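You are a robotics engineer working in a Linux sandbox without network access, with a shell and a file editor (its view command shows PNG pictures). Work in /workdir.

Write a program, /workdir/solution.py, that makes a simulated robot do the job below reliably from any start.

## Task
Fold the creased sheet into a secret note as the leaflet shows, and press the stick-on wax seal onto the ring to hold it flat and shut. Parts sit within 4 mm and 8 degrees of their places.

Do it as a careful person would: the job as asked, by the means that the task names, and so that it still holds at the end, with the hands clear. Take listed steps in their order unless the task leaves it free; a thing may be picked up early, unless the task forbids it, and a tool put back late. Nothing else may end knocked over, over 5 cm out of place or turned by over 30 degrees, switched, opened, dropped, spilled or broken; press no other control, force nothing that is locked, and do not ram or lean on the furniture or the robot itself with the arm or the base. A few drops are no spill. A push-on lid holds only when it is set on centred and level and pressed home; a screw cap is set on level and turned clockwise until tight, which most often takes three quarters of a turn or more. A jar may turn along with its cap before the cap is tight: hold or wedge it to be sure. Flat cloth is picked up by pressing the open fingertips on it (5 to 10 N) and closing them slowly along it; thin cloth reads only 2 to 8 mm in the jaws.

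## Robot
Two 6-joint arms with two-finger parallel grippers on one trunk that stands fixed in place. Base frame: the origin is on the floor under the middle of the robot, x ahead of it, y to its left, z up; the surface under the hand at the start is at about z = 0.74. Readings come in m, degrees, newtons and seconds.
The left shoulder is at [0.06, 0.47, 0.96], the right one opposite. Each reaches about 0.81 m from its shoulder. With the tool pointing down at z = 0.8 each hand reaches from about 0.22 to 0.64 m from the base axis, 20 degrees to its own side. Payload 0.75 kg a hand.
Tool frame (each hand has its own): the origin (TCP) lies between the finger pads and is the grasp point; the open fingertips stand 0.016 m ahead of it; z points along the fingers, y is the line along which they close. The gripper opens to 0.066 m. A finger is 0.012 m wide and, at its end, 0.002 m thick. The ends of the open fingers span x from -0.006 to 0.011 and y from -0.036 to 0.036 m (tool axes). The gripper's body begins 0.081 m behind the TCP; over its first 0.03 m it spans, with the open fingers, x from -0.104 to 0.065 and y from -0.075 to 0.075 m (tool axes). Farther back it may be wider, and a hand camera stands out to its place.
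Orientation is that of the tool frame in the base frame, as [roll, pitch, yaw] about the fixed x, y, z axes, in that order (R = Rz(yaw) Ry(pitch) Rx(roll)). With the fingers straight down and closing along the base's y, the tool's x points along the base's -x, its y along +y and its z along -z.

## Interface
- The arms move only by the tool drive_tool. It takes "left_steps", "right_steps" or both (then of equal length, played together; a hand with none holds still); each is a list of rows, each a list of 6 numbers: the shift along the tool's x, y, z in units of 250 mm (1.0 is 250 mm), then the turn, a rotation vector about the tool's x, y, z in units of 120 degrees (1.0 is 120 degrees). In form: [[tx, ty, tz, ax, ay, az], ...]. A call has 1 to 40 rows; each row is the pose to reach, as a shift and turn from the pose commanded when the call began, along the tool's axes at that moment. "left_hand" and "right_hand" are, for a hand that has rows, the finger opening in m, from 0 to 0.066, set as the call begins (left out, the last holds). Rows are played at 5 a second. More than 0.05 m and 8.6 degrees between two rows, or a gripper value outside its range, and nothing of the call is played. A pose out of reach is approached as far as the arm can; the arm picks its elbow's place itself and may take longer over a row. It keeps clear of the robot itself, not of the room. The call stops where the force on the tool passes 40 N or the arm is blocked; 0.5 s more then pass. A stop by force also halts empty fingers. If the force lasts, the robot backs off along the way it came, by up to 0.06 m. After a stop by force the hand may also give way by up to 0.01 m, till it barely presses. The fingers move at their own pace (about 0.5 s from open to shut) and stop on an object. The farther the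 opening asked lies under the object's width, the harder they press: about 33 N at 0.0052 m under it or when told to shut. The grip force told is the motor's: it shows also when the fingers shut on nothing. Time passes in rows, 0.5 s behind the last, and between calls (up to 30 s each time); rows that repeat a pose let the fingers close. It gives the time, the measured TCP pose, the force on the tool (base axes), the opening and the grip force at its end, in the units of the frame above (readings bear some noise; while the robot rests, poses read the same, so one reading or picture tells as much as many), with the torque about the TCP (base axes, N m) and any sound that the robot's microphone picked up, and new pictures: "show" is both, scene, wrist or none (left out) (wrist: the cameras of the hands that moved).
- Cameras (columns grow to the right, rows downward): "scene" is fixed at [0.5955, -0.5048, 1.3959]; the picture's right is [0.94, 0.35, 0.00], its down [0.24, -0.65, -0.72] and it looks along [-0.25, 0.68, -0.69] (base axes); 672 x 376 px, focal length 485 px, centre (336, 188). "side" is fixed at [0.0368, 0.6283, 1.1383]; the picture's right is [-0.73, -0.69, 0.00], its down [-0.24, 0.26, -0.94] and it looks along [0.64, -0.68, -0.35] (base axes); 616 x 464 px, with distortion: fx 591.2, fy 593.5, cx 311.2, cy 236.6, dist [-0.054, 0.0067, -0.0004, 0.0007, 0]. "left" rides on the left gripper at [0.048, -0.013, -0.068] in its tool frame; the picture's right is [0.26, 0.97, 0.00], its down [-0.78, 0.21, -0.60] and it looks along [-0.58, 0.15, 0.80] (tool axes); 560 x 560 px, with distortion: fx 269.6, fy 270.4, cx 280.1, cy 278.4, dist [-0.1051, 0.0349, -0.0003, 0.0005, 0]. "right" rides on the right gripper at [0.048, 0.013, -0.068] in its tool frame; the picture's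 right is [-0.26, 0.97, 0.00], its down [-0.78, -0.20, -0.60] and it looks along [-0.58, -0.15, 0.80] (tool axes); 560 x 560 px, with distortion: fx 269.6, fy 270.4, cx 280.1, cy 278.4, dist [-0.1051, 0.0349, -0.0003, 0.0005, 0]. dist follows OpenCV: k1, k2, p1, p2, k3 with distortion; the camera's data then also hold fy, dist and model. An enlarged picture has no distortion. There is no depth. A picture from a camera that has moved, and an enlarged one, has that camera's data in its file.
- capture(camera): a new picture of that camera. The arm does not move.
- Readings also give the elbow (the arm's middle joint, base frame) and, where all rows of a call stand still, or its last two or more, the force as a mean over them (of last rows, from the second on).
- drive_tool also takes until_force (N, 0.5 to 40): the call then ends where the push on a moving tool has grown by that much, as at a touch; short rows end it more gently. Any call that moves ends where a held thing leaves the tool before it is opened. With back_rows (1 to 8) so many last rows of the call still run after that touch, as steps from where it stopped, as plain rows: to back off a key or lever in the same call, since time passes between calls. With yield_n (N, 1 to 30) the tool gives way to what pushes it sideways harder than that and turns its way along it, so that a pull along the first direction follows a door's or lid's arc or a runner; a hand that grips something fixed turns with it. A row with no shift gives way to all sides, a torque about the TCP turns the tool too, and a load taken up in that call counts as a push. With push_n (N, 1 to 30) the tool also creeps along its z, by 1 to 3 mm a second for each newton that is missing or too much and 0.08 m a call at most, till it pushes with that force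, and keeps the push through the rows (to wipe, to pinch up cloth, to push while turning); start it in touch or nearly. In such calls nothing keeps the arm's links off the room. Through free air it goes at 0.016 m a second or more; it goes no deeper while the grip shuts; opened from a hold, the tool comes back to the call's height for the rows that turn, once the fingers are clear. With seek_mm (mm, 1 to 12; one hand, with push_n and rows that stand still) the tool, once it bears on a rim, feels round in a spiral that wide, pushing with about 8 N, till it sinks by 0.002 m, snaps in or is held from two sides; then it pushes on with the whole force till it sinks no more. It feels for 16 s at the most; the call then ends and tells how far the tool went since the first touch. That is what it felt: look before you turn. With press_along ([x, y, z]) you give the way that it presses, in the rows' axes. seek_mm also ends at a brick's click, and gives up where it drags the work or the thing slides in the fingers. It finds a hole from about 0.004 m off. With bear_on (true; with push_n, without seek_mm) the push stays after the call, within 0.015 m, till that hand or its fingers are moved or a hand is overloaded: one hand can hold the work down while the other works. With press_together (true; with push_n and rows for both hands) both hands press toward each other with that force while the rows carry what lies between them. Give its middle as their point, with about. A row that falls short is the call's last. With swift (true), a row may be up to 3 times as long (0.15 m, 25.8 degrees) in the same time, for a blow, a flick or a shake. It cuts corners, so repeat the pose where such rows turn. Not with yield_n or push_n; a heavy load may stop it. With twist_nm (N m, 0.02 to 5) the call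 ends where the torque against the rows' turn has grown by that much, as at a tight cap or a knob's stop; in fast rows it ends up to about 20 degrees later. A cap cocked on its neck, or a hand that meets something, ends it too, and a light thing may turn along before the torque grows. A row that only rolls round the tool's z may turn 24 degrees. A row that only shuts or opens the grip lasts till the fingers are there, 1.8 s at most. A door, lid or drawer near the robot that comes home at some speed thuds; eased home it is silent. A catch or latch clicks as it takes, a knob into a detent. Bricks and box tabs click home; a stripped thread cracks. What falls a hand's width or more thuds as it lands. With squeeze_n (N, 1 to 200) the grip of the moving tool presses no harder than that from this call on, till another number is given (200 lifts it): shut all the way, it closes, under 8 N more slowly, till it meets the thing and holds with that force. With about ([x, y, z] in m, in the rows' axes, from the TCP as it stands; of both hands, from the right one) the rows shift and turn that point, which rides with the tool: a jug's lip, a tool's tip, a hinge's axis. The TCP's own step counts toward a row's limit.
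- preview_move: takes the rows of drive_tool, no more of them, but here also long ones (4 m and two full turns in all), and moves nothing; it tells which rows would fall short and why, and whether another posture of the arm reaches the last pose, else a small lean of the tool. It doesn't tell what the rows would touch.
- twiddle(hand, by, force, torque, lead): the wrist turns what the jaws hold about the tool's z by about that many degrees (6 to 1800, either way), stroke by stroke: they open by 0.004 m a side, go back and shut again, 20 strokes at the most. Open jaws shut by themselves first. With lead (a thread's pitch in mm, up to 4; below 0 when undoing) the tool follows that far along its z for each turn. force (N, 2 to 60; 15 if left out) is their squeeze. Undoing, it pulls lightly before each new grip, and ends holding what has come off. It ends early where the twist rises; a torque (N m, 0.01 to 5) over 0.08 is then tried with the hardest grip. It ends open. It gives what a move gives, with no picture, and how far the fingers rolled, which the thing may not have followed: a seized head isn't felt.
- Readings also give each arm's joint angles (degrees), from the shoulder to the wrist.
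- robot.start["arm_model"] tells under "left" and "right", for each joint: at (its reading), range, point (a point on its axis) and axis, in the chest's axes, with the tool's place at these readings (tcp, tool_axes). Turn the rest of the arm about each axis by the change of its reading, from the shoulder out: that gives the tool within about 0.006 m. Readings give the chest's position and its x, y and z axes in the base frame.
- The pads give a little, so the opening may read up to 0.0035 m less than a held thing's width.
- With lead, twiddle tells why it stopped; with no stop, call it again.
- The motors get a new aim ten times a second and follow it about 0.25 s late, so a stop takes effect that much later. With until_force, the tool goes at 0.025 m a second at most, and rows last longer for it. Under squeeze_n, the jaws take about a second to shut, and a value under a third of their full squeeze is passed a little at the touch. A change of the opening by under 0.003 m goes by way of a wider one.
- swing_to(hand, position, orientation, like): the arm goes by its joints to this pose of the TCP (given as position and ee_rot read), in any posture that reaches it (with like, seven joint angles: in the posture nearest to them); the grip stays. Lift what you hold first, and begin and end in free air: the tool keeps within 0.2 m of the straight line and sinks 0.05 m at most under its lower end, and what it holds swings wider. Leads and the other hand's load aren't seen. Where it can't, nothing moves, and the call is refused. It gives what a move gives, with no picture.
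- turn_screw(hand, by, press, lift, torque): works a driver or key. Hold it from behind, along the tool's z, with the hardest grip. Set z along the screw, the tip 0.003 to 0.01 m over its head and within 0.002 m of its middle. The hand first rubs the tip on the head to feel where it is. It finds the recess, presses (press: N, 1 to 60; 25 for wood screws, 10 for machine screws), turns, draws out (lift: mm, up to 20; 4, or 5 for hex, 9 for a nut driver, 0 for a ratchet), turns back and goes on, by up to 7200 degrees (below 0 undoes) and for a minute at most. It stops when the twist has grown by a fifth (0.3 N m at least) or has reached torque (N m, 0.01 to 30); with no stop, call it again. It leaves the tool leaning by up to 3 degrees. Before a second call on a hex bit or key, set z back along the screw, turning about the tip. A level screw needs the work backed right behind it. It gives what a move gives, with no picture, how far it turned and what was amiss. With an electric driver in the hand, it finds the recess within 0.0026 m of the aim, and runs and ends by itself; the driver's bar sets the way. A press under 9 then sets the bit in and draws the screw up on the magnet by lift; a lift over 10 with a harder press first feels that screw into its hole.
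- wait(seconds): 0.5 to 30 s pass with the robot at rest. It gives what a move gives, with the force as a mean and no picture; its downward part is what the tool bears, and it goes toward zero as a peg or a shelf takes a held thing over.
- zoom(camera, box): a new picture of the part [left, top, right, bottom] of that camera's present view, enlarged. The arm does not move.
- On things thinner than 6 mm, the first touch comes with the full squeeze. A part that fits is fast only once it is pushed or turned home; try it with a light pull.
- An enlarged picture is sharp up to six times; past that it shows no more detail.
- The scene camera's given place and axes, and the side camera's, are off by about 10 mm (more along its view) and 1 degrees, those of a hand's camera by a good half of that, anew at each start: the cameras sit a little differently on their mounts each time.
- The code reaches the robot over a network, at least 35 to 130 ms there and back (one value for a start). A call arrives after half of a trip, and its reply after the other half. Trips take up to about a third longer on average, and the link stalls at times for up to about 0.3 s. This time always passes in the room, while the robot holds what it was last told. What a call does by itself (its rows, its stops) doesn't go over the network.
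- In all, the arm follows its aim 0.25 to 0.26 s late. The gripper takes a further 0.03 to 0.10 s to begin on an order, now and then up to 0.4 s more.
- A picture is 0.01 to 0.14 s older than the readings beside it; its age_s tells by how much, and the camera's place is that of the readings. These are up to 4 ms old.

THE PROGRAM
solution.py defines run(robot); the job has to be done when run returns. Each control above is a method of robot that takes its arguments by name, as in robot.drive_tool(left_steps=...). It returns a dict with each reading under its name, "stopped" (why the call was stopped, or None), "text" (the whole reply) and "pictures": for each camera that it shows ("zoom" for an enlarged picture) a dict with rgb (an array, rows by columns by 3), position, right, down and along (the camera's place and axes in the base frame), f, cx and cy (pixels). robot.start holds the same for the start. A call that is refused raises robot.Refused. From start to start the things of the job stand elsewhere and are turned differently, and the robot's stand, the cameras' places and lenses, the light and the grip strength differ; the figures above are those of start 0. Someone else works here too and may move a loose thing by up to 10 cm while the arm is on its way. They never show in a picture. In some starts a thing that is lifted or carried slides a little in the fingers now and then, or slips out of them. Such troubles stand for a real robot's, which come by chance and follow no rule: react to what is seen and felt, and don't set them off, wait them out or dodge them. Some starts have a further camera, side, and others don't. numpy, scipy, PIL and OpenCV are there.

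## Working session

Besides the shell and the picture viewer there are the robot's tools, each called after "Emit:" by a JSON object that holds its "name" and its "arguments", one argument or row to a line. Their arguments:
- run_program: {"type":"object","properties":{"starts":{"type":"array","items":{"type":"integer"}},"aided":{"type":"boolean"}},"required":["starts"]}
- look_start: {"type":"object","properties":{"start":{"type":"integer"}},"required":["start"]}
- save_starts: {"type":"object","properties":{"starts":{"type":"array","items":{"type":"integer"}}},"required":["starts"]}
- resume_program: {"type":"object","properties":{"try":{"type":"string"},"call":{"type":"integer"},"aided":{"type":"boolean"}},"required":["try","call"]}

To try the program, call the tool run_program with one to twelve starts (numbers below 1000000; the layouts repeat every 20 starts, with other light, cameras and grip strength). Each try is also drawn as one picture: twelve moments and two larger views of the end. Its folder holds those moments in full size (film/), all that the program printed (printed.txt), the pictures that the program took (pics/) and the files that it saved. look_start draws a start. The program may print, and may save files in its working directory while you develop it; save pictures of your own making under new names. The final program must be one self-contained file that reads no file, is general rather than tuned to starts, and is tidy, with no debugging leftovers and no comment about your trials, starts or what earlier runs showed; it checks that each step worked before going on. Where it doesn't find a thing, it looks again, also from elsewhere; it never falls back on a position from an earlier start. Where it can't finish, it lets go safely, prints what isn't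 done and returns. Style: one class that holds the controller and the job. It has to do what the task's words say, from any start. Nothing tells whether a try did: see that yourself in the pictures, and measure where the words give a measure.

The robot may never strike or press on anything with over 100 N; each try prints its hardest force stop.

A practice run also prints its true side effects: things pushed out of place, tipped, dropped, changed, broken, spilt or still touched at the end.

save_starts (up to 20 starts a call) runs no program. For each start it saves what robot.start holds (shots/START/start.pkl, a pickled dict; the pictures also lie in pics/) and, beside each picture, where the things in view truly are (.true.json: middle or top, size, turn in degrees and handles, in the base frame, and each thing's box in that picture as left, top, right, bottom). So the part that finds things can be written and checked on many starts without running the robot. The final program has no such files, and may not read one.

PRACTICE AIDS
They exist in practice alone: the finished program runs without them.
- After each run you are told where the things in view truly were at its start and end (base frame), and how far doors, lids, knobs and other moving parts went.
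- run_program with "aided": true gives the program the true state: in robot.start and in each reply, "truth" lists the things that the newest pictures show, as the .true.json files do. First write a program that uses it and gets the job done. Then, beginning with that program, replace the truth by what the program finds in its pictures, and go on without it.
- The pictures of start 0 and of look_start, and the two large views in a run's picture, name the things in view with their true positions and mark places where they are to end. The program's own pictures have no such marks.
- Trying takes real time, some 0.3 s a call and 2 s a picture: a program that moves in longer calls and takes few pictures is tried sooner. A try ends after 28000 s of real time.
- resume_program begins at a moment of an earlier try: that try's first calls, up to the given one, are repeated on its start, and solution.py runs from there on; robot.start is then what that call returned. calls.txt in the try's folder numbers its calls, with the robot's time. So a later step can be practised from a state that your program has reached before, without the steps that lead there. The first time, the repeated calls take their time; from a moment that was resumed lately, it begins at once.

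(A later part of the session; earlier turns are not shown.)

Emit:
{"name": "run_program", "arguments": {
  "starts": [80,83,84,87,88,92,95,97,99,98,91,96],
  "aided": true
}}

```text
start 80: the program ran to its end; ended at 973 s after 479 calls; force stops 0; side effects: none; picture: runs/045_start80/film.png
truly, at the start (base frame, m): creased sheet middle [0.486, 0.108, 0.74], turned 97.0 degrees; stick-on wax seal middle [0.503, -0.147, 0.787], turned -65.0 degrees; creased sheet hem middle [0.414, 0.099, 0.749], turned to 19.9 degrees (shut 180.0, open 0.0); seal holder middle [0.531, -0.133, 0.762], turned -65.0 degrees; grooved post middle [0.315, -0.365, 0.785], turned 0.0 degrees; grooved post middle [0.38, -0.365, 0.785], turned 180.0 degrees; creased sheet front flap middle [0.561, 0.117, 0.75], turned to 17.8 degrees (shut 180.0, open 0.0); creased sheet left corner middle [0.592, 0.003, 0.751], turned to -16.0 degrees (shut -180.0, open 0.0); creased sheet right corner middle [0.563, 0.236, 0.751], turned to -16.0 degrees (shut -180.0, open 0.0); grooved post middle [0.315, -0.43, 0.785], turned -90.0 degrees; grooved post middle [0.38, -0.43, 0.785], turned -90.0 degrees; post box roof middle [0.51, -0.395, 0.765], turned -90.0 degrees; leaflet middle [0.728, 0.113, 0.873], turned -86.0 degrees
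truly, at the end (base frame, m): creased sheet middle [0.357, 0.018, 0.74], turned 4.0 degrees; stick-on wax seal middle [0.359, 0.001, 0.744], turned 4.0 degrees; grooved post middle [0.315, -0.365, 0.785], turned 0.0 degrees; grooved post middle [0.38, -0.365, 0.785], turned 180.0 degrees; grooved post middle [0.315, -0.43, 0.785], turned -90.0 degrees; grooved post middle [0.38, -0.43, 0.785], turned -90.0 degrees; post box roof middle [0.51, -0.395, 0.765], turned -90.0 degrees; seal holder middle [0.531, -0.133, 0.762], turned -65.0 degrees; creased sheet hem middle [0.355, 0.037, 0.742], turned to 180.0 degrees (shut 180.0, open 0.0); post box base middle [0.435, -0.57, 0.75], turned -90.0 degrees; creased sheet front flap middle [0.358, 0.003, 0.741], turned to 179.9 degrees (shut 180.0, open 0.0); creased sheet left corner middle [0.263, -0.009, 0.741], turned to -179.9 degrees (shut -180.0, open 0.0); creased sheet right corner middle [0.454, 0.004, 0.741], turned to -179.9 degrees (shut -180.0, open 0.0)
truly, parts that move: creased sheet hem turns from 180 (shut) to 0 (open) degrees: 19.9 at the start, 19 to 180.1 on the way, 180 at the end; creased sheet front flap turns from 180 (shut) to 0 (open) degrees: 17.8 at the start, 16.9 to 180.1 on the way, 179.9 at the end; creased sheet left corner turns from -180 (shut) to 0 (open) degrees: -16 at the start, -180.1 to -16 on the way, -179.9 at the end; creased sheet right corner turns from -180 (shut) to 0 (open) degrees: -16 at the start, -180.1 to -15.9 on the way, -179.9 at the end

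start 83: the program ran to its end; ended at 863 s after 447 calls; force stops 0; side effects: none; picture: runs/045_start83/film.png
truly, at the start (base frame, m): creased sheet middle [0.438, 0.161, 0.74], turned -93.0 degrees; stick-on wax seal middle [0.276, -0.177, 0.787], turned -64.0 degrees; seal holder middle [0.304, -0.163, 0.762], turned -64.0 degrees; creased sheet right corner middle [0.338, 0.05, 0.751], turned to -16.0 degrees (shut -180.0, open 0.0); creased sheet front flap middle [0.362, 0.166, 0.75], turned to 17.8 degrees (shut 180.0, open 0.0); creased sheet left corner middle [0.352, 0.284, 0.751], turned to -16.0 degrees (shut -180.0, open 0.0); creased sheet hem middle [0.509, 0.157, 0.749], turned to 19.9 degrees (shut 180.0, open 0.0); grooved post middle [0.265, -0.365, 0.785], turned 0.0 degrees; grooved post middle [0.33, -0.365, 0.785], turned -180.0 degrees; grooved post middle [0.265, -0.43, 0.785], turned -90.0 degrees; grooved post middle [0.33, -0.43, 0.785], turned -90.0 degrees; leaflet middle [0.687, -0.059, 0.873], turned -88.0 degrees; post box roof middle [0.46, -0.395, 0.765], turned -90.0 degrees
truly, at the end (base frame, m): creased sheet middle [0.348, 0.024, 0.74], turned 1.0 degrees; stick-on wax seal middle [0.348, 0.007, 0.744], turned 1.0 degrees; grooved post middle [0.33, -0.365, 0.785], turned -180.0 degrees; grooved post middle [0.265, -0.365, 0.785], turned 0.0 degrees; grooved post middle [0.33, -0.43, 0.785], turned -90.0 degrees; grooved post middle [0.265, -0.43, 0.785], turned -90.0 degrees; seal holder middle [0.304, -0.163, 0.762], turned -64.0 degrees; post box roof middle [0.46, -0.395, 0.765], turned -90.0 degrees; post box base middle [0.385, -0.57, 0.75], turned -90.0 degrees; creased sheet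 hem middle [0.348, 0.043, 0.742], turned to 180.0 degrees (shut 180.0, open 0.0); creased sheet front flap middle [0.348, 0.009, 0.741], turned to 179.9 degrees (shut 180.0, open 0.0); creased sheet left corner middle [0.253, 0.002, 0.741], turned to -180.0 degrees (shut -180.0, open 0.0); creased sheet right corner middle [0.444, 0.005, 0.741], turned to -180.0 degrees (shut -180.0, open 0.0)
truly, parts that move: creased sheet right corner turns from -180 (shut) to 0 (open) degrees: -16 at the start, -180.1 to -16 on the way, -180 at the end; creased sheet front flap turns from 180 (shut) to 0 (open) degrees: 17.8 at the start, 17.8 to 180.1 on the way, 179.9 at the end; creased sheet left corner turns from -180 (shut) to 0 (open) degrees: -16 at the start, -180.1 to -16 on the way, -180 at the end; creased sheet hem turns from 180 (shut) to 0 (open) degrees: 19.9 at the start, 19.5 to 180.1 on the way, 180 at the end

start 84: the program ran to its end; ended at 960 s after 489 calls; force stops 0; side effects: none; picture: runs/045_start84/film.png
truly, at the start (base frame, m): creased sheet middle [0.398, 0.09, 0.74], turned -115.0 degrees; stick-on wax seal middle [0.441, -0.123, 0.787], turned -107.0 degrees; creased sheet left corner middle [0.364, 0.236, 0.751], turned to -16.0 degrees (shut -180.0, open 0.0); creased sheet front flap middle [0.329, 0.123, 0.75], turned to 17.8 degrees (shut 180.0, open 0.0); creased sheet hem middle [0.463, 0.06, 0.749], turned to 19.9 degrees (shut 180.0, open 0.0); seal holder middle [0.471, -0.132, 0.762], turned -107.0 degrees; creased sheet right corner middle [0.264, 0.024, 0.751], turned to -16.0 degrees (shut -180.0, open 0.0); leaflet middle [0.685, 0.013, 0.873], turned -78.0 degrees; grooved post middle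 [0.33, -0.415, 0.785], turned 180.0 degrees; grooved post middle [0.265, -0.415, 0.785], turned 0.0 degrees; grooved post middle [0.33, -0.48, 0.785], turned -90.0 degrees; grooved post middle [0.265, -0.48, 0.785], turned -90.0 degrees; post box roof middle [0.46, -0.445, 0.765], turned -90.0 degrees
truly, at the end (base frame, m): creased sheet middle [0.338, 0.037, 0.74], turned -4.0 degrees; stick-on wax seal middle [0.337, 0.021, 0.744], turned 1.0 degrees; grooved post middle [0.33, -0.415, 0.785], turned 180.0 degrees; grooved post middle [0.265, -0.415, 0.785], turned 0.0 degrees; grooved post middle [0.33, -0.48, 0.785], turned -90.0 degrees; grooved post middle [0.265, -0.48, 0.785], turned -90.0 degrees; post box roof middle [0.46, -0.445, 0.765], turned -90.0 degrees; seal holder middle [0.471, -0.132, 0.762], turned -106.0 degrees; creased sheet hem middle [0.339, 0.056, 0.742], turned to 180.0 degrees (shut 180.0, open 0.0); creased sheet front flap middle [0.337, 0.022, 0.741], turned to 180.0 degrees (shut 180.0, open 0.0); creased sheet left corner middle [0.241, 0.023, 0.741], turned to -179.9 degrees (shut -180.0, open 0.0); post box base middle [0.385, -0.62, 0.75], turned -90.0 degrees; creased sheet right corner middle [0.432, 0.011, 0.741], turned to -179.9 degrees (shut -180.0, open 0.0)
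truly, parts that move: creased sheet left corner turns from -180 (shut) to 0 (open) degrees: -16 at the start, -180.1 to -15.9 on the way, -179.9 at the end; creased sheet front flap turns from 180 (shut) to 0 (open) degrees: 17.8 at the start, 17.8 to 180.1 on the way, 180 at the end; creased sheet hem turns from 180 (shut) to 0 (open) degrees: 19.9 at the start, 19.2 to 180.1 on the way, 180 at the end; creased sheet right corner turns from -180 (shut) to 0 (open) degrees: -16 at the start, -180.1 to -16 on the way, -179.9 at the end

start 87: the program ran to its end; ended at 1062 s after 553 calls; force stops 0; side effects: none; picture: runs/045_start87/film.png
truly, at the start (base frame, m): creased sheet middle [0.48, 0.078, 0.74], turned 172.0 degrees; stick-on wax seal middle [0.493, -0.181, 0.787], turned -78.0 degrees; slotted wall middle [0.378, -0.755, 0.783], turned -90.0 degrees; plywood wall middle [0.416, -0.755, 0.783], turned -90.0 degrees; plywood wall middle [0.454, -0.755, 0.783], turned -90.0 degrees; plywood wall middle [0.492, -0.755, 0.783], turned -90.0 degrees; post box base middle [0.485, -0.57, 0.75], turned -90.0 degrees; creased sheet right corner middle [0.377, 0.187, 0.751], turned to -16.0 degrees (shut -180.0, open 0.0); grooved post middle [0.365, -0.43, 0.785], turned -90.0 degrees; grooved post middle [0.43, -0.43, 0.785], turned -90.0 degrees; creased sheet hem middle [0.47, 0.008, 0.749], turned to 19.9 degrees (shut 180.0, open 0.0); creased sheet front flap middle [0.491, 0.154, 0.75], turned to 17.8 degrees (shut 180.0, open 0.0); grooved post middle [0.365, -0.365, 0.785], turned 0.0 degrees; grooved post middle [0.43, -0.365, 0.785], turned 180.0 degrees
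truly, at the end (base frame, m): creased sheet middle [0.414, -0.027, 0.74], turned 2.0 degrees; stick-on wax seal middle [0.415, -0.046, 0.744], turned 2.0 degrees; grooved post middle [0.365, -0.365, 0.785], turned 0.0 degrees; grooved post middle [0.43, -0.365, 0.785], turned 180.0 degrees; grooved post middle [0.365, -0.43, 0.785], turned -90.0 degrees; grooved post middle [0.43, -0.43, 0.785], turned -90.0 degrees; seal holder middle [0.523, -0.175, 0.762], turned -78.0 degrees; post box roof middle [0.56, -0.395, 0.765], turned -90.0 degrees; creased sheet left corner middle [0.319, -0.05, 0.741], turned to -179.8 degrees (shut -180.0, open 0.0); creased sheet front flap middle [0.415, -0.042, 0.741], turned to 180.0 degrees (shut 180.0, open 0.0); post box base middle [0.485, -0.57, 0.75], turned -90.0 degrees; creased sheet hem middle [0.414, -0.008, 0.742], turned to 180.0 degrees (shut 180.0, open 0.0); creased sheet right corner middle [0.511, -0.045, 0.741], turned to -179.8 degrees (shut -180.0, open 0.0)
truly, parts that move: creased sheet right corner turns from -180 (shut) to 0 (open) degrees: -16 at the start, -180.1 to -15.9 on the way, -179.8 at the end; creased sheet hem turns from 180 (shut) to 0 (open) degrees: 19.9 at the start, 19 to 180.1 on the way, 180 at the end; creased sheet front flap turns from 180 (shut) to 0 (open) degrees: 17.8 at the start, 17.8 to 180.1 on the way, 180 at the end; creased sheet left corner turns from -180 (shut) to 0 (open) degrees: -16 at the start, -180.1 to -15.9 on the way, -179.8 at the end

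start 88: the program ran to its end; ended at 948 s after 447 calls; force stops 0; side effects: none; picture: runs/045_start88/film.png
truly, at the start (base frame, m): creased sheet middle [0.427, 0.132, 0.74], turned -112.0 degrees; stick-on wax seal middle [0.417, -0.134, 0.787], turned -61.0 degrees; creased sheet front flap middle [0.357, 0.16, 0.75], turned to 17.9 degrees (shut 180.0, open 0.0); creased sheet left corner middle [0.384, 0.276, 0.751], turned to -16.0 degrees (shut -180.0, open 0.0); creased sheet right corner middle [0.297, 0.058, 0.751], turned to -16.0 degrees (shut -180.0, open 0.0); creased sheet hem middle [0.494, 0.106, 0.749], turned to 20.0 degrees (shut 180.0, open 0.0); seal holder middle [0.444, -0.119, 0.762], turned -61.0 degrees; grooved post middle [0.315, -0.315, 0.785], turned 0.0 degrees; grooved post middle [0.38, -0.315, 0.785], turned 180.0 degrees; leaflet middle [0.674, 0.102, 0.873], turned -83.0 degrees; grooved post middle [0.315, -0.38, 0.785], turned -90.0 degrees; grooved post middle [0.38, -0.38, 0.785], turned -90.0 degrees
truly, at the end (base frame, m): creased sheet middle [0.342, 0.033, 0.74], turned -1.0 degrees; stick-on wax seal middle [0.341, 0.016, 0.744], turned -1.0 degrees; grooved post middle [0.315, -0.315, 0.785], turned 0.0 degrees; grooved post middle [0.38, -0.315, 0.785], turned 180.0 degrees; grooved post middle [0.315, -0.38, 0.785], turned -90.0 degrees; grooved post middle [0.38, -0.38, 0.785], turned -90.0 degrees; post box roof middle [0.51, -0.345, 0.765], turned -90.0 degrees; seal holder middle [0.444, -0.119, 0.762], turned -61.0 degrees; post box base middle [0.435, -0.52, 0.75], turned -90.0 degrees; creased sheet hem middle [0.342, 0.052, 0.742], turned to 180.1 degrees (shut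 180.0, open 0.0); creased sheet front flap middle [0.342, 0.018, 0.741], turned to 179.9 degrees (shut 180.0, open 0.0); creased sheet left corner middle [0.246, 0.014, 0.741], turned to -180.0 degrees (shut -180.0, open 0.0); creased sheet right corner middle [0.438, 0.012, 0.741], turned to -180.0 degrees (shut -180.0, open 0.0); leaflet middle [0.674, 0.102, 0.873], turned -83.0 degrees; slotted wall middle [0.328, -0.705, 0.783], turned -90.0 degrees; plywood wall middle [0.366, -0.705, 0.783], turned -90.0 degrees
truly, parts that move: creased sheet front flap turns from 180 (shut) to 0 (open) degrees: 17.9 at the start, 17.9 to 180.1 on the way, 179.9 at the end; creased sheet left corner turns from -180 (shut) to 0 (open) degrees: -16 at the start, -180.1 to -16 on the way, -180 at the end; creased sheet right corner turns from -180 (shut) to 0 (open) degrees: -16 at the start, -180.1 to -15.9 on the way, -180 at the end; creased sheet hem turns from 180 (shut) to 0 (open) degrees: 20 at the start, 20 to 180.1 on the way, 180.1 at the end

start 92: the program ran to its end; ended at 938 s after 481 calls; force stops 0; side effects: none; picture: runs/045_start92/film.png
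truly, at the start (base frame, m): creased sheet middle [0.467, 0.042, 0.74], turned -92.0 degrees; stick-on wax seal middle [0.343, -0.218, 0.787], turned -90.0 degrees; creased sheet left corner middle [0.379, 0.163, 0.751], turned to -16.0 degrees (shut -180.0, open 0.0); creased sheet front flap middle [0.391, 0.045, 0.75], turned to 17.9 degrees (shut 180.0, open 0.0); creased sheet right corner middle [0.37, -0.072, 0.751], turned to -16.0 degrees (shut -180.0, open 0.0); seal holder middle [0.374, -0.217, 0.762], turned -90.0 degrees; creased sheet hem middle [0.539, 0.039, 0.749], turned to 20.0 degrees (shut 180.0, open 0.0); grooved post middle [0.315, -0.415, 0.785], turned 0.0 degrees; grooved post middle [0.38, -0.415, 0.785], turned 180.0 degrees; leaflet middle [0.706, 0.005, 0.873], turned -89.0 degrees
truly, at the end (base frame, m): creased sheet middle [0.371, 0.03, 0.74], turned 3.0 degrees; stick-on wax seal middle [0.37, 0.013, 0.744], turned 3.0 degrees; grooved post middle [0.315, -0.415, 0.785], turned 0.0 degrees; grooved post middle [0.38, -0.415, 0.785], turned 180.0 degrees; seal holder middle [0.374, -0.217, 0.762], turned -90.0 degrees; grooved post middle [0.315, -0.48, 0.785], turned -90.0 degrees; grooved post middle [0.38, -0.48, 0.785], turned -90.0 degrees; post box roof middle [0.51, -0.445, 0.765], turned -90.0 degrees; creased sheet hem middle [0.37, 0.049, 0.742], turned to 180.0 degrees (shut 180.0, open 0.0); creased sheet front flap middle [0.372, 0.016, 0.741], turned to 179.9 degrees (shut 180.0, open 0.0); creased sheet left corner middle [0.276, 0.006, 0.741], turned to -180.0 degrees (shut -180.0, open 0.0); post box base middle [0.435, -0.62, 0.75], turned -90.0 degrees; creased sheet right corner middle [0.467, 0.015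, 0.741], turned to -180.0 degrees (shut -180.0, open 0.0)
truly, parts that move: creased sheet left corner turns from -180 (shut) to 0 (open) degrees: -16 at the start, -180.1 to -16 on the way, -180 at the end; creased sheet front flap turns from 180 (shut) to 0 (open) degrees: 17.9 at the start, 17.9 to 180.1 on the way, 179.9 at the end; creased sheet right corner turns from -180 (shut) to 0 (open) degrees: -16 at the start, -180.1 to -16 on the way, -180 at the end; creased sheet hem turns from 180 (shut) to 0 (open) degrees: 20 at the start, 19.3 to 180.1 on the way, 180 at the end

start 95: the program ran to its end; ended at 1357 s after 704 calls; force stops 1, the hardest at 40 N; side effects: none; picture: runs/045_start95/film.png
truly, at the start (base frame, m): creased sheet middle [0.408, 0.175, 0.74], turned 105.0 degrees; stick-on wax seal middle [0.383, -0.158, 0.787], turned -88.0 degrees; seal holder middle [0.414, -0.157, 0.762], turned -88.0 degrees; creased sheet hem middle [0.338, 0.156, 0.749], turned to 19.9 degrees (shut 180.0, open 0.0); creased sheet front flap middle [0.481, 0.194, 0.75], turned to 17.8 degrees (shut 180.0, open 0.0); creased sheet right corner middle [0.467, 0.312, 0.751], turned to -16.0 degrees (shut -180.0, open 0.0); creased sheet left corner middle [0.527, 0.085, 0.751], turned to -16.0 degrees (shut -180.0, open 0.0); grooved post middle [0.33, -0.365, 0.785], turned -180.0 degrees; leaflet middle [0.662, -0.042, 0.873], turned -86.0 degrees; grooved post middle [0.265, -0.365, 0.785], turned 0.0 degrees; grooved post middle [0.33, -0.43, 0.785], turned -90.0 degrees; post box roof middle [0.46, -0.395, 0.765], turned -90.0 degrees
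truly, at the end (base frame, m): creased sheet middle [0.352, 0.028, 0.74], turned 3.0 degrees; stick-on wax seal middle [0.35, -0.22, 0.742], turned -86.0 degrees; grooved post middle [0.33, -0.365, 0.785], turned -180.0 degrees; grooved post middle [0.265, -0.365, 0.785], turned 0.0 degrees; grooved post middle [0.33, -0.43, 0.785], turned -90.0 degrees; grooved post middle [0.265, -0.43, 0.785], turned -90.0 degrees; post box roof middle [0.46, -0.395, 0.765], turned -90.0 degrees; seal holder middle [0.414, -0.156, 0.762], turned -89.0 degrees; post box base middle [0.385, -0.57, 0.75], turned -90.0 degrees; creased sheet hem middle [0.351, 0.047, 0.746], turned to 170.2 degrees (shut 180.0, open 0.0); creased sheet front flap middle [0.352, 0.013, 0.742], turned to 176.8 degrees (shut 180.0, open 0.0); creased sheet left corner middle [0.257, 0.003, 0.747], turned to -162.3 degrees (shut -180.0, open 0.0); creased sheet right corner middle [0.449, 0.013, 0.747], turned to -162.3 degrees (shut -180.0, open 0.0)
truly, parts that move: creased sheet hem turns from 180 (shut) to 0 (open) degrees: 19.9 at the start, 19.2 to 180.1 on the way, 170.2 at the end; creased sheet front flap turns from 180 (shut) to 0 (open) degrees: 17.8 at the start, 16.8 to 180.1 on the way, 176.8 at the end; creased sheet right corner turns from -180 (shut) to 0 (open) degrees: -16 at the start, -180.1 to -16 on the way, -162.3 at the end; creased sheet left corner turns from -180 (shut) to 0 (open) degrees: -16 at the start, -180.1 to -16 on the way, -162.3 at the end

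start 97: the program ran to its end; ended at 1081 s after 574 calls; force stops 1, the hardest at 40 N; side effects: none; picture: runs/045_start97/film.png
truly, at the start (base frame, m): creased sheet middle [0.383, 0.138, 0.74], turned 93.0 degrees; stick-on wax seal middle [0.443, -0.168, 0.787], turned -80.0 degrees; creased sheet hem middle [0.312, 0.135, 0.749], turned to 19.9 degrees (shut 180.0, open 0.0); creased sheet right corner middle [0.47, 0.26, 0.751], turned to -16.0 degrees (shut -180.0, open 0.0); creased sheet front flap middle [0.459, 0.142, 0.75], turned to 17.8 degrees (shut 180.0, open 0.0); seal holder middle [0.474, -0.163, 0.762], turned -80.0 degrees; creased sheet left corner middle [0.482, 0.026, 0.751], turned to -16.0 degrees (shut -180.0, open 0.0); grooved post middle [0.315, -0.415, 0.785], turned 0.0 degrees; grooved post middle [0.38, -0.415, 0.785], turned 180.0 degrees
truly, at the end (base frame, m): creased sheet middle [0.354, 0.042, 0.74], turned 4.0 degrees; stick-on wax seal middle [0.354, 0.024, 0.744], turned 4.0 degrees; grooved post middle [0.315, -0.415, 0.785], turned 0.0 degrees; grooved post middle [0.38, -0.415, 0.785], turned 180.0 degrees; grooved post middle [0.315, -0.48, 0.785], turned -90.0 degrees; grooved post middle [0.38, -0.48, 0.785], turned -90.0 degrees; seal holder middle [0.474, -0.162, 0.762], turned -80.0 degrees; post box roof middle [0.51, -0.445, 0.765], turned -90.0 degrees; creased sheet hem middle [0.353, 0.061, 0.742], turned to 180.0 degrees (shut 180.0, open 0.0); creased sheet front flap middle [0.355, 0.027, 0.741], turned to 180.1 degrees (shut 180.0, open 0.0); creased sheet left corner middle [0.26, 0.015, 0.741], turned to -179.8 degrees (shut -180.0, open 0.0); creased sheet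 right corner middle [0.451, 0.029, 0.741], turned to -179.8 degrees (shut -180.0, open 0.0); post box base middle [0.435, -0.62, 0.75], turned -90.0 degrees
truly, parts that move: creased sheet hem turns from 180 (shut) to 0 (open) degrees: 19.9 at the start, 19.2 to 180.1 on the way, 180 at the end; creased sheet right corner turns from -180 (shut) to 0 (open) degrees: -16 at the start, -180.1 to -16 on the way, -179.8 at the end; creased sheet front flap turns from 180 (shut) to 0 (open) degrees: 17.8 at the start, 16.9 to 180.1 on the way, 180.1 at the end; creased sheet left corner turns from -180 (shut) to 0 (open) degrees: -16 at the start, -180.1 to -16 on the way, -179.8 at the end

start 99: the program ran to its end; ended at 862 s after 435 calls; force stops 0; side effects: none; picture: runs/045_start99/film.png
truly, at the start (base frame, m): creased sheet middle [0.412, 0.103, 0.74], turned 9.0 degrees; stick-on wax seal middle [0.42, -0.076, 0.787], turned -127.0 degrees; seal holder middle [0.445, -0.095, 0.762], turned -127.0 degrees; creased sheet left corner middle [0.311, -0.008, 0.751], turned to -16.0 degrees (shut -180.0, open 0.0); creased sheet front flap middle [0.424, 0.028, 0.75], turned to 17.8 degrees (shut 180.0, open 0.0); creased sheet hem middle [0.4, 0.173, 0.749], turned to 19.9 degrees (shut 180.0, open 0.0); grooved post middle [0.315, -0.315, 0.785], turned 0.0 degrees; grooved post middle [0.38, -0.315, 0.785], turned -180.0 degrees; grooved post middle [0.315, -0.38, 0.785], turned -90.0 degrees; creased sheet right corner middle [0.542, 0.03, 0.751], turned to -16.0 degrees (shut -180.0, open 0.0); grooved post middle [0.38, -0.38, 0.785], turned -90.0 degrees; post box roof middle [0.51, -0.345, 0.765], turned -90.0 degrees
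truly, at the end (base frame, m): creased sheet middle [0.369, 0.022, 0.74], turned 12.0 degrees; stick-on wax seal middle [0.373, 0.004, 0.744], turned 13.0 degrees; grooved post middle [0.315, -0.315, 0.785], turned 0.0 degrees; grooved post middle [0.315, -0.38, 0.785], turned -90.0 degrees; grooved post middle [0.38, -0.315, 0.785], turned -180.0 degrees; grooved post middle [0.38, -0.38, 0.785], turned -90.0 degrees; post box roof middle [0.51, -0.345, 0.765], turned -90.0 degrees; post box base middle [0.435, -0.52, 0.75], turned -90.0 degrees; seal holder middle [0.444, -0.096, 0.762], turned -126.0 degrees; creased sheet hem middle [0.365, 0.04, 0.742], turned to 180.0 degrees (shut 180.0, open 0.0); creased sheet left corner middle [0.28, -0.019, 0.741], turned to -179.9 degrees (shut -180.0, open 0.0); creased sheet front flap middle [0.372, 0.007, 0.741], turned to 180.0 degrees (shut 180.0, open 0.0); creased sheet right corner middle [0.466, 0.023, 0.741], turned to -179.9 degrees (shut -180.0, open 0.0); slotted wall middle [0.328, -0.705, 0.783], turned -90.0 degrees; plywood wall middle [0.366, -0.705, 0.783], turned -90.0 degrees; plywood wall middle [0.404, -0.705, 0.783], turned -90.0 degrees
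truly, parts that move: creased sheet left corner turns from -180 (shut) to 0 (open) degrees: -16 at the start, -180.1 to -16 on the way, -179.9 at the end; creased sheet front flap turns from 180 (shut) to 0 (open) degrees: 17.8 at the start, 17.1 to 180.1 on the way, 180 at the end; creased sheet hem turns from 180 (shut) to 0 (open) degrees: 19.9 at the start, 19.6 to 180.1 on the way, 180 at the end; creased sheet right corner turns from -180 (shut) to 0 (open) degrees: -16 at the start, -180.1 to -16 on the way, -179.9 at the end

start 98: the program ran to its end; ended at 900 s after 444 calls; force stops 0; side effects: none; picture: runs/045_start98/film.png
truly, at the start (base frame, m): creased sheet middle [0.367, 0.074, 0.74], turned -95.0 degrees; stick-on wax seal middle [0.477, -0.106, 0.787], turned -66.0 degrees; creased sheet left corner middle [0.284, 0.199, 0.751], turned to -16.0 degrees (shut -180.0, open 0.0); creased sheet hem middle [0.438, 0.068, 0.749], turned to 20.0 degrees (shut 180.0, open 0.0); seal holder middle [0.506, -0.094, 0.762], turned -66.0 degrees; grooved post middle [0.33, -0.365, 0.785], turned -180.0 degrees; creased sheet front flap middle [0.291, 0.081, 0.75], turned to 17.9 degrees (shut 180.0, open 0.0); creased sheet right corner middle [0.265, -0.035, 0.751], turned to -16.0 degrees (shut -180.0, open 0.0); grooved post middle [0.265, -0.365, 0.785], turned 0.0 degrees; grooved post middle [0.33, -0.43, 0.785], turned -90.0 degrees; post box roof middle [0.46, -0.395, 0.765], turned -90.0 degrees; grooved post middle [0.265, -0.43, 0.785], turned -90.0 degrees; leaflet middle [0.695, -0.014, 0.873], turned -91.0 degrees
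truly, at the end (base frame, m): creased sheet middle [0.349, 0.039, 0.74], turned 2.0 degrees; stick-on wax seal middle [0.348, 0.021, 0.744], turned 1.0 degrees; grooved post middle [0.33, -0.365, 0.785], turned -180.0 degrees; grooved post middle [0.265, -0.365, 0.785], turned 0.0 degrees; grooved post middle [0.33, -0.43, 0.785], turned -90.0 degrees; grooved post middle [0.265, -0.43, 0.785], turned -90.0 degrees; post box roof middle [0.46, -0.395, 0.765], turned -90.0 degrees; creased sheet hem middle [0.348, 0.058, 0.742], turned to 180.0 degrees (shut 180.0, open 0.0); post box base middle [0.385, -0.57, 0.75], turned -90.0 degrees; seal holder middle [0.506, -0.093, 0.762], turned -66.0 degrees; creased sheet front flap middle [0.349, 0.025, 0.741], turned to 180.0 degrees (shut 180.0, open 0.0); creased sheet left corner middle [0.254, 0.017, 0.741], turned to -179.9 degrees (shut -180.0, open 0.0); creased sheet right corner middle [0.445, 0.022, 0.741], turned to -179.9 degrees (shut -180.0, open 0.0)
truly, parts that move: creased sheet left corner turns from -180 (shut) to 0 (open) degrees: -16 at the start, -180.1 to -15.9 on the way, -179.9 at the end; creased sheet hem turns from 180 (shut) to 0 (open) degrees: 20 at the start, 19 to 180.1 on the way, 180 at the end; creased sheet front flap turns from 180 (shut) to 0 (open) degrees: 17.9 at the start, 17.2 to 180.1 on the way, 180 at the end; creased sheet right corner turns from -180 (shut) to 0 (open) degrees: -16 at the start, -180.1 to -16 on the way, -179.9 at the end

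start 91: the program ran to its end; ended at 968 s after 482 calls; force stops 0; side effects: none; picture: runs/045_start91/film.png
truly, at the start (base frame, m): creased sheet middle [0.396, 0.058, 0.74], turned -110.0 degrees; stick-on wax seal middle [0.517, -0.184, 0.787], turned -69.0 degrees; slotted wall middle [0.328, -0.805, 0.783], turned -90.0 degrees; plywood wall middle [0.366, -0.805, 0.783], turned -90.0 degrees; plywood wall middle [0.404, -0.805, 0.783], turned -90.0 degrees; plywood wall middle [0.442, -0.805, 0.783], turned -90.0 degrees; creased sheet left corner middle [0.35, 0.2, 0.751], turned to -16.0 degrees (shut -180.0, open 0.0); creased sheet front flap middle [0.324, 0.084, 0.75], turned to 17.9 degrees (shut 180.0, open 0.0); post box base middle [0.435, -0.62, 0.75], turned -90.0 degrees; grooved post middle [0.315, -0.48, 0.785], turned -90.0 degrees; creased sheet right corner middle [0.268, -0.02, 0.751], turned to -16.0 degrees (shut -180.0, open 0.0); creased sheet hem middle [0.463, 0.033, 0.749], turned to 20.0 degrees (shut 180.0, open 0.0); grooved post middle [0.38, -0.48, 0.785], turned -90.0 degrees; grooved post middle [0.315, -0.415, 0.785], turned 0.0 degrees; grooved post middle [0.38, -0.415, 0.785], turned 180.0 degrees; post box roof middle [0.51, -0.445, 0.765], turned -90.0 degrees
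truly, at the end (base frame, m): creased sheet middle [0.342, 0.02, 0.74], turned 3.0 degrees; stick-on wax seal middle [0.343, 0.003, 0.744], turned 2.0 degrees; grooved post middle [0.315, -0.415, 0.785], turned 0.0 degrees; grooved post middle [0.38, -0.415, 0.785], turned 180.0 degrees; grooved post middle [0.315, -0.48, 0.785], turned -90.0 degrees; grooved post middle [0.38, -0.48, 0.785], turned -90.0 degrees; post box roof middle [0.51, -0.445, 0.765], turned -90.0 degrees; seal holder middle [0.546, -0.172, 0.762], turned -69.0 degrees; creased sheet hem middle [0.341, 0.039, 0.742], turned to 180.0 degrees (shut 180.0, open 0.0); creased sheet front flap middle [0.343, 0.006, 0.741], turned to 180.0 degrees (shut 180.0, open 0.0); creased sheet left corner middle [0.247, -0.004, 0.741], turned to -179.9 degrees (shut -180.0, open 0.0); creased sheet right corner middle [0.439, 0.005, 0.741], turned to -179.9 degrees (shut -180.0, open 0.0); post box base middle [0.435, -0.62, 0.75], turned -90.0 degrees
truly, parts that move: creased sheet left corner turns from -180 (shut) to 0 (open) degrees: -16 at the start, -180.1 to -16 on the way, -179.9 at the end; creased sheet front flap turns from 180 (shut) to 0 (open) degrees: 17.9 at the start, 17.9 to 180.1 on the way, 180 at the end; creased sheet right corner turns from -180 (shut) to 0 (open) degrees: -16 at the start, -180.1 to -15.9 on the way, -179.9 at the end; creased sheet hem turns from 180 (shut) to 0 (open) degrees: 20 at the start, 19.3 to 180.1 on the way, 180 at the end

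start 96: the program ran to its end; ended at 1056 s after 536 calls; force stops 0; side effects: none; picture: runs/045_start96/film.png
truly, at the start (base frame, m): creased sheet middle [0.364, 0.035, 0.74], turned -91.0 degrees; stick-on wax seal middle [0.319, -0.23, 0.787], turned -114.0 degrees; seal holder middle [0.348, -0.243, 0.762], turned -114.0 degrees; creased sheet front flap middle [0.289, 0.037, 0.75], turned to 17.8 degrees (shut 180.0, open 0.0); creased sheet hem middle [0.436, 0.034, 0.749], turned to 19.9 degrees (shut 180.0, open 0.0); creased sheet left corner middle [0.274, 0.155, 0.751], turned to -16.0 degrees (shut -180.0, open 0.0); creased sheet right corner middle [0.269, -0.08, 0.751], turned to -16.0 degrees (shut -180.0, open 0.0); leaflet middle [0.614, -0.008, 0.873], turned -79.0 degrees; grooved post middle [0.33, -0.465, 0.785], turned -180.0 degrees; grooved post middle [0.265, -0.465, 0.785], turned 0.0 degrees; post box roof middle [0.46, -0.495, 0.765], turned -90.0 degrees; grooved post middle [0.33, -0.53, 0.785], turned -90.0 degrees; grooved post middle [0.265, -0.53, 0.785], turned -90.0 degrees
truly, at the end (base frame, m): creased sheet middle [0.327, -0.028, 0.74], turned 0.0 degrees; stick-on wax seal middle [0.325, -0.046, 0.744], turned 0.0 degrees; seal holder middle [0.348, -0.244, 0.762], turned -114.0 degrees; grooved post middle [0.33, -0.465, 0.785], turned -180.0 degrees; grooved post middle [0.265, -0.465, 0.785], turned 0.0 degrees; grooved post middle [0.33, -0.53, 0.785], turned -90.0 degrees; grooved post middle [0.265, -0.53, 0.785], turned -90.0 degrees; post box roof middle [0.46, -0.495, 0.765], turned -90.0 degrees; creased sheet front flap middle [0.326, -0.043, 0.741], turned to 180.0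 degrees (shut 180.0, open 0.0); creased sheet left corner middle [0.231, -0.048, 0.741], turned to -179.9 degrees (shut -180.0, open 0.0); creased sheet right corner middle [0.422, -0.049, 0.741], turned to -179.9 degrees (shut -180.0, open 0.0); creased sheet hem middle [0.327, -0.009, 0.742], turned to 180.0 degrees (shut 180.0, open 0.0); post box base middle [0.385, -0.67, 0.75], turned -90.0 degrees; leaflet middle [0.614, -0.008, 0.873], turned -79.0 degrees
truly, parts that move: creased sheet front flap turns from 180 (shut) to 0 (open) degrees: 17.8 at the start, 16.6 to 180.1 on the way, 180 at the end; creased sheet hem turns from 180 (shut) to 0 (open) degrees: 19.9 at the start, 19.5 to 180.1 on the way, 180 at the end; creased sheet left corner turns from -180 (shut) to 0 (open) degrees: -16 at the start, -180.1 to -16 on the way, -179.9 at the end; creased sheet right corner turns from -180 (shut) to 0 (open) degrees: -16 at the start, -180.1 to -15.7 on the way, -179.9 at the end
```

```bash
cd /workdir && grep -v "  views\| locate\|calibrate" runs/045_start95/log.txt | cut -c1-220 | tail -90; cat runs/045_start95/printed.txt
```

```text
t354 fold 1 | T 180 83 16 19 (383 95 -1)
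  confirm right 66/0 sur 7 d [-0.2  0.   0.1]
t403 bring 1 margin 17.4 | T 180 83 16 20 (381 91 -1)
  confirm left 100/0 sur 4 d [0.8 2.7 0. ]
t440 fold 1 | T 180 162 16 20 (380 91 -1)
  confirm left 95/2 sur 29 d [-0.3  0.3  0. ]
t486 drag [338.  162.   -0.7] | T 175 162 16 20 (334 162 -1)
  confirm right 72/0 sur 2 d [-0.3 -0.5 -0. ]
t503 bring 2 margin 18.4 | T 180 162 16 20 (333 162 -1)
  confirm left 157/5 sur 15 d [1.4 1.6 0.2]
t529 fold 2 | T 180 162 82 20 (333 161 -1)
  confirm right 74/0 sur 34 d [-1.   0.2  0. ]
t572 bring 2 margin 20.0 | T 180 162 82 20 (332 159 -1)
  confirm left 98/0 sur 8 d [0.7 2.5 0.1]
t612 fold 2 | T 180 162 162 20 (332 159 -1)
  confirm right 72/0 sur 5 d [-0.2  0.1  0.1]
t660 bring 3 margin 18.9 | T 180 162 162 20 (331 158 -1)
  confirm left 154/0 sur 5 d [-0.7 -0.9  0.1]
t679 fold 3 | T 180 162 162 86 (332 159 -1)
  confirm right 62/0 sur 4 d [-0.2  0.3  0.1]
t728 bring 3 margin 19.4 | T 180 162 162 85 (329 154 0)
  confirm left 88/4 sur 10 d [3.  4.2 0. ]
!! t743 bear RuntimeError('the left hand was stopped: stopped in row 14 (left hand): the force on the tool passed its limit at 40 N (the readings are from after the stop); the commanded pose is now the measured on | T 18
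  new lay, surprise 4168 120/6 E [170. 162. 161. 170.] [328. 161.   1.] | T 177 162 162 170 (328 155 1)
  confirm left 90/0 sur 6 d [-0.2  0.3 -0. ]
t794 drag [338.   18.    1.2] | T 177 162 162 170 (342 33 1)
  confirm left 72/0 sur 6 d [-1.2  0.4 -0.1]
t807 bring 4 margin 15.0 | T 180 180 180 180 (340 34 1)
  confirm right 126/7 sur 10 d [-0.2 -1.3  0. ]
t813 find_seal [ 386.9 -153.2  -87.6] z785 holder [ 418.9 -151.8] | TS [0.383, -0.158, 0.787] -88.0 0 
!! t829 settle RuntimeError('the right hand does not get to its place') | T 180 180 180 180 (345 38 1) ['stops so far: 1, the hardest at 40 N']
  new lay, surprise 138 119/7 E [173. 162. 162. 170.] [345.  45.   2.] | T 177 162 162 170 (344 39 2)
  confirm left 71/0 sur 3 d [ 0.   0.1 -0.1]
t880 bring 4 margin 11.7 | T 180 180 180 180 (338 42 2)
  confirm right 128/7 sur 20 d [ 5.3 -2.4  0. ]
t887 find_seal [ 387.6 -153.6  -87.2] z785 holder [ 419.6 -152.1] | TS [0.383, -0.158, 0.787] -88.0 0 
!! t902 settle RuntimeError('the right hand does not get to its place') | T 180 180 180 180 (340 44 2) ['stops so far: 1, the hardest at 40 N']
  new lay, surprise 127 119/7 E [173. 162. 162. 170.] [340.  50.   3.] | T 177 162 162 170 (338 45 2)
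  confirm left 71/0 sur 3 d [ 0.1  0.1 -0. ]
t946 bring 4 margin 10.3 | T 180 180 180 180 (339 45 2)
  confirm right 133/7 sur 9 d [-1.   0.3  0. ]
t953 find_seal [ 387.5 -153.7  -87.5] z785 holder [ 419.5 -152.3] | TS [0.383, -0.158, 0.787] -88.0 0 
t979 pick_seal [ 387.2 -153.2  -87.1] w 0.0443 | TS [0.388, -0.154, 0.82] -90.0 2 
  confirm right 94/7 sur 26 d [-1.2 -2.6 -0.4]
t986 check_grasp miss [-3.1  3.6 40. ] ring [  1.6 -16.7] z 781.5 
  confirm right 85/6 sur 30 d [ 0.3 -0.3  0.1]
t988 check_grasp miss [ 6.8  5.9 20.7] ring [  2.  -17.1] z 762.2 
!! t1007 settle RuntimeError('the right hand does not get to its place') | T 180 180 180 180 (342 48 2) ['stops so far: 1, the hardest at 40 N']
  new lay, surprise 112 119/7 E [173. 162. 162. 170.] [343.  54.   3.] | T 177 162 162 170 (342 49 2)
  confirm left 97/0 sur 7 d [-0.4  0.1  0. ]
t1062 drag [350.  18.   3.] | T 177 162 162 170 (352 18 3)
  confirm left 68/0 sur 4 d [-0.9  0.1  0. ]
t1074 bring 4 margin 17.6 | T 180 180 180 180 (354 19 3)
  confirm right 88/7 sur 1 d [-1.2 -0.8 -0. ]
t1083 check_grasp miss [-0.2  7.3 37.6] ring [  0.8 -17.8] z 779.1 
  confirm right 84/0 sur 1 d [-0.3  0.   0. ]
t1085 check_grasp miss [ 1.4  4.  14.3] ring [  0.9 -17.8] z 755.8 
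  confirm right 79/0 sur 11 d [-0.5 -0.3  0. ]
t1106 check_grasp miss [-2.1  1.6  2.2] ring [  0.7 -17.1] z 743.7 
  confirm right 89/0 sur 6 d [-0.  -0.3  0. ]
t1107 check_grasp miss [ 1.3  5.6 20.7] ring [  0.9 -16.9] z 762.2 
  confirm right 77/1 sur 7 d [-0.1 -0.2 -0. ]
t1128 check_grasp miss [-1.   1.9  3.3] ring [  0.9 -17.1] z 744.8 
  confirm right 89/0 sur 5 d [-0.1 -0.1 -0. ]
t1129 check_grasp miss [ 0.8  7.7 20.8] ring [  0.9 -17.2] z 762.3 
!! t1135 settle RuntimeError('the right hand does not get to its place') | T 180 180 180 180 (355 21 3) ['stops so far: 1, the hardest at 40 N']
  new lay, surprise 128 118/8 E [173. 162. 162. 170.] [356.  27.   3.] | T 177 162 162 170 (354 22 3)
  confirm left 67/0 sur 3 d [ 0.2  0.1 -0. ]
t1180 bring 4 margin 15.6 | T 180 180 180 180 (353 24 3)
  new lay, surprise 71 103/8 E [179. 179. 179. 178.] [354.  29.   3.] | T 180 180 180 180 (353 25 3)
  confirm right 103/8 sur 71 d [ 3.2 -1.7  0.1]
t1189 check_grasp miss [ 3.  -2.5 36.4] ring [  2.3 -17.6] z 777.9 
  confirm right 90/2 sur 3 d [-1.1 -0.2 -0. ]
t1191 check_grasp miss [ 5.5  3.3 18.4] ring [  1.1 -17.8] z 759.9 
!! t1198 settle RuntimeError('the right hand does not get to its place') | T 180 180 180 180 (354 25 3) ['stops so far: 1, the hardest at 40 N']
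  new lay, surprise 65 118/8 E [173. 162. 162. 170.] [354.  31.   4.] | T 177 162 162 170 (353 26 3)
  confirm left 67/0 sur 2 d [0.1 0.1 0. ]
t1240 bring 4 margin 14.4 | T 180 180 180 180 (351 28 3)
!! t1242 travel RuntimeError('the right hand was stopped: stopped in row 9 (right hand): the held thing left the tool; the commanded pose is now the measured one') | T 180 180 180 180 (352 28 3) ['stops so far: 1, the ha
  new lay, surprise 69 117/6 E [173. 162. 162. 169.] [354.  33.   4.] | T 177 162 162 170 (352 28 3)
  confirm left 72/0 sur 2 d [ 0.1  0.1 -0. ]
!! t1284 settle RuntimeError('the left hand does not get to its place') | T 177 162 162 170 (352 28 3) ['stops so far: 1, the hardest at 40 N']
  confirm left 69/0 sur 1 d [0.  0.1 0. ]
!! t1306 settle RuntimeError('the left hand does not get to its place') | T 177 162 162 170 (352 28 3) ['stops so far: 1, the hardest at 40 N']
  confirm left 68/0 sur 2 d [-0.1  0.   0. ]
!! t1329 settle RuntimeError('the left hand does not get to its place') | T 177 162 162 170 (352 28 3) ['stops so far: 1, the hardest at 40 N']
  confirm left 69/0 sur 1 d [-0. -0.  0.]
!! t1351 settle RuntimeError('the left hand does not get to its place') | T 177 162 162 170 (352 28 3) ['stops so far: 1, the hardest at 40 N']
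Not done: seal (the left hand does not get to its place).
END t1357 | T 177 162 162 170 (352 28 3) | TS [0.35, -0.22, 0.742] -86.0 0 real 935
```

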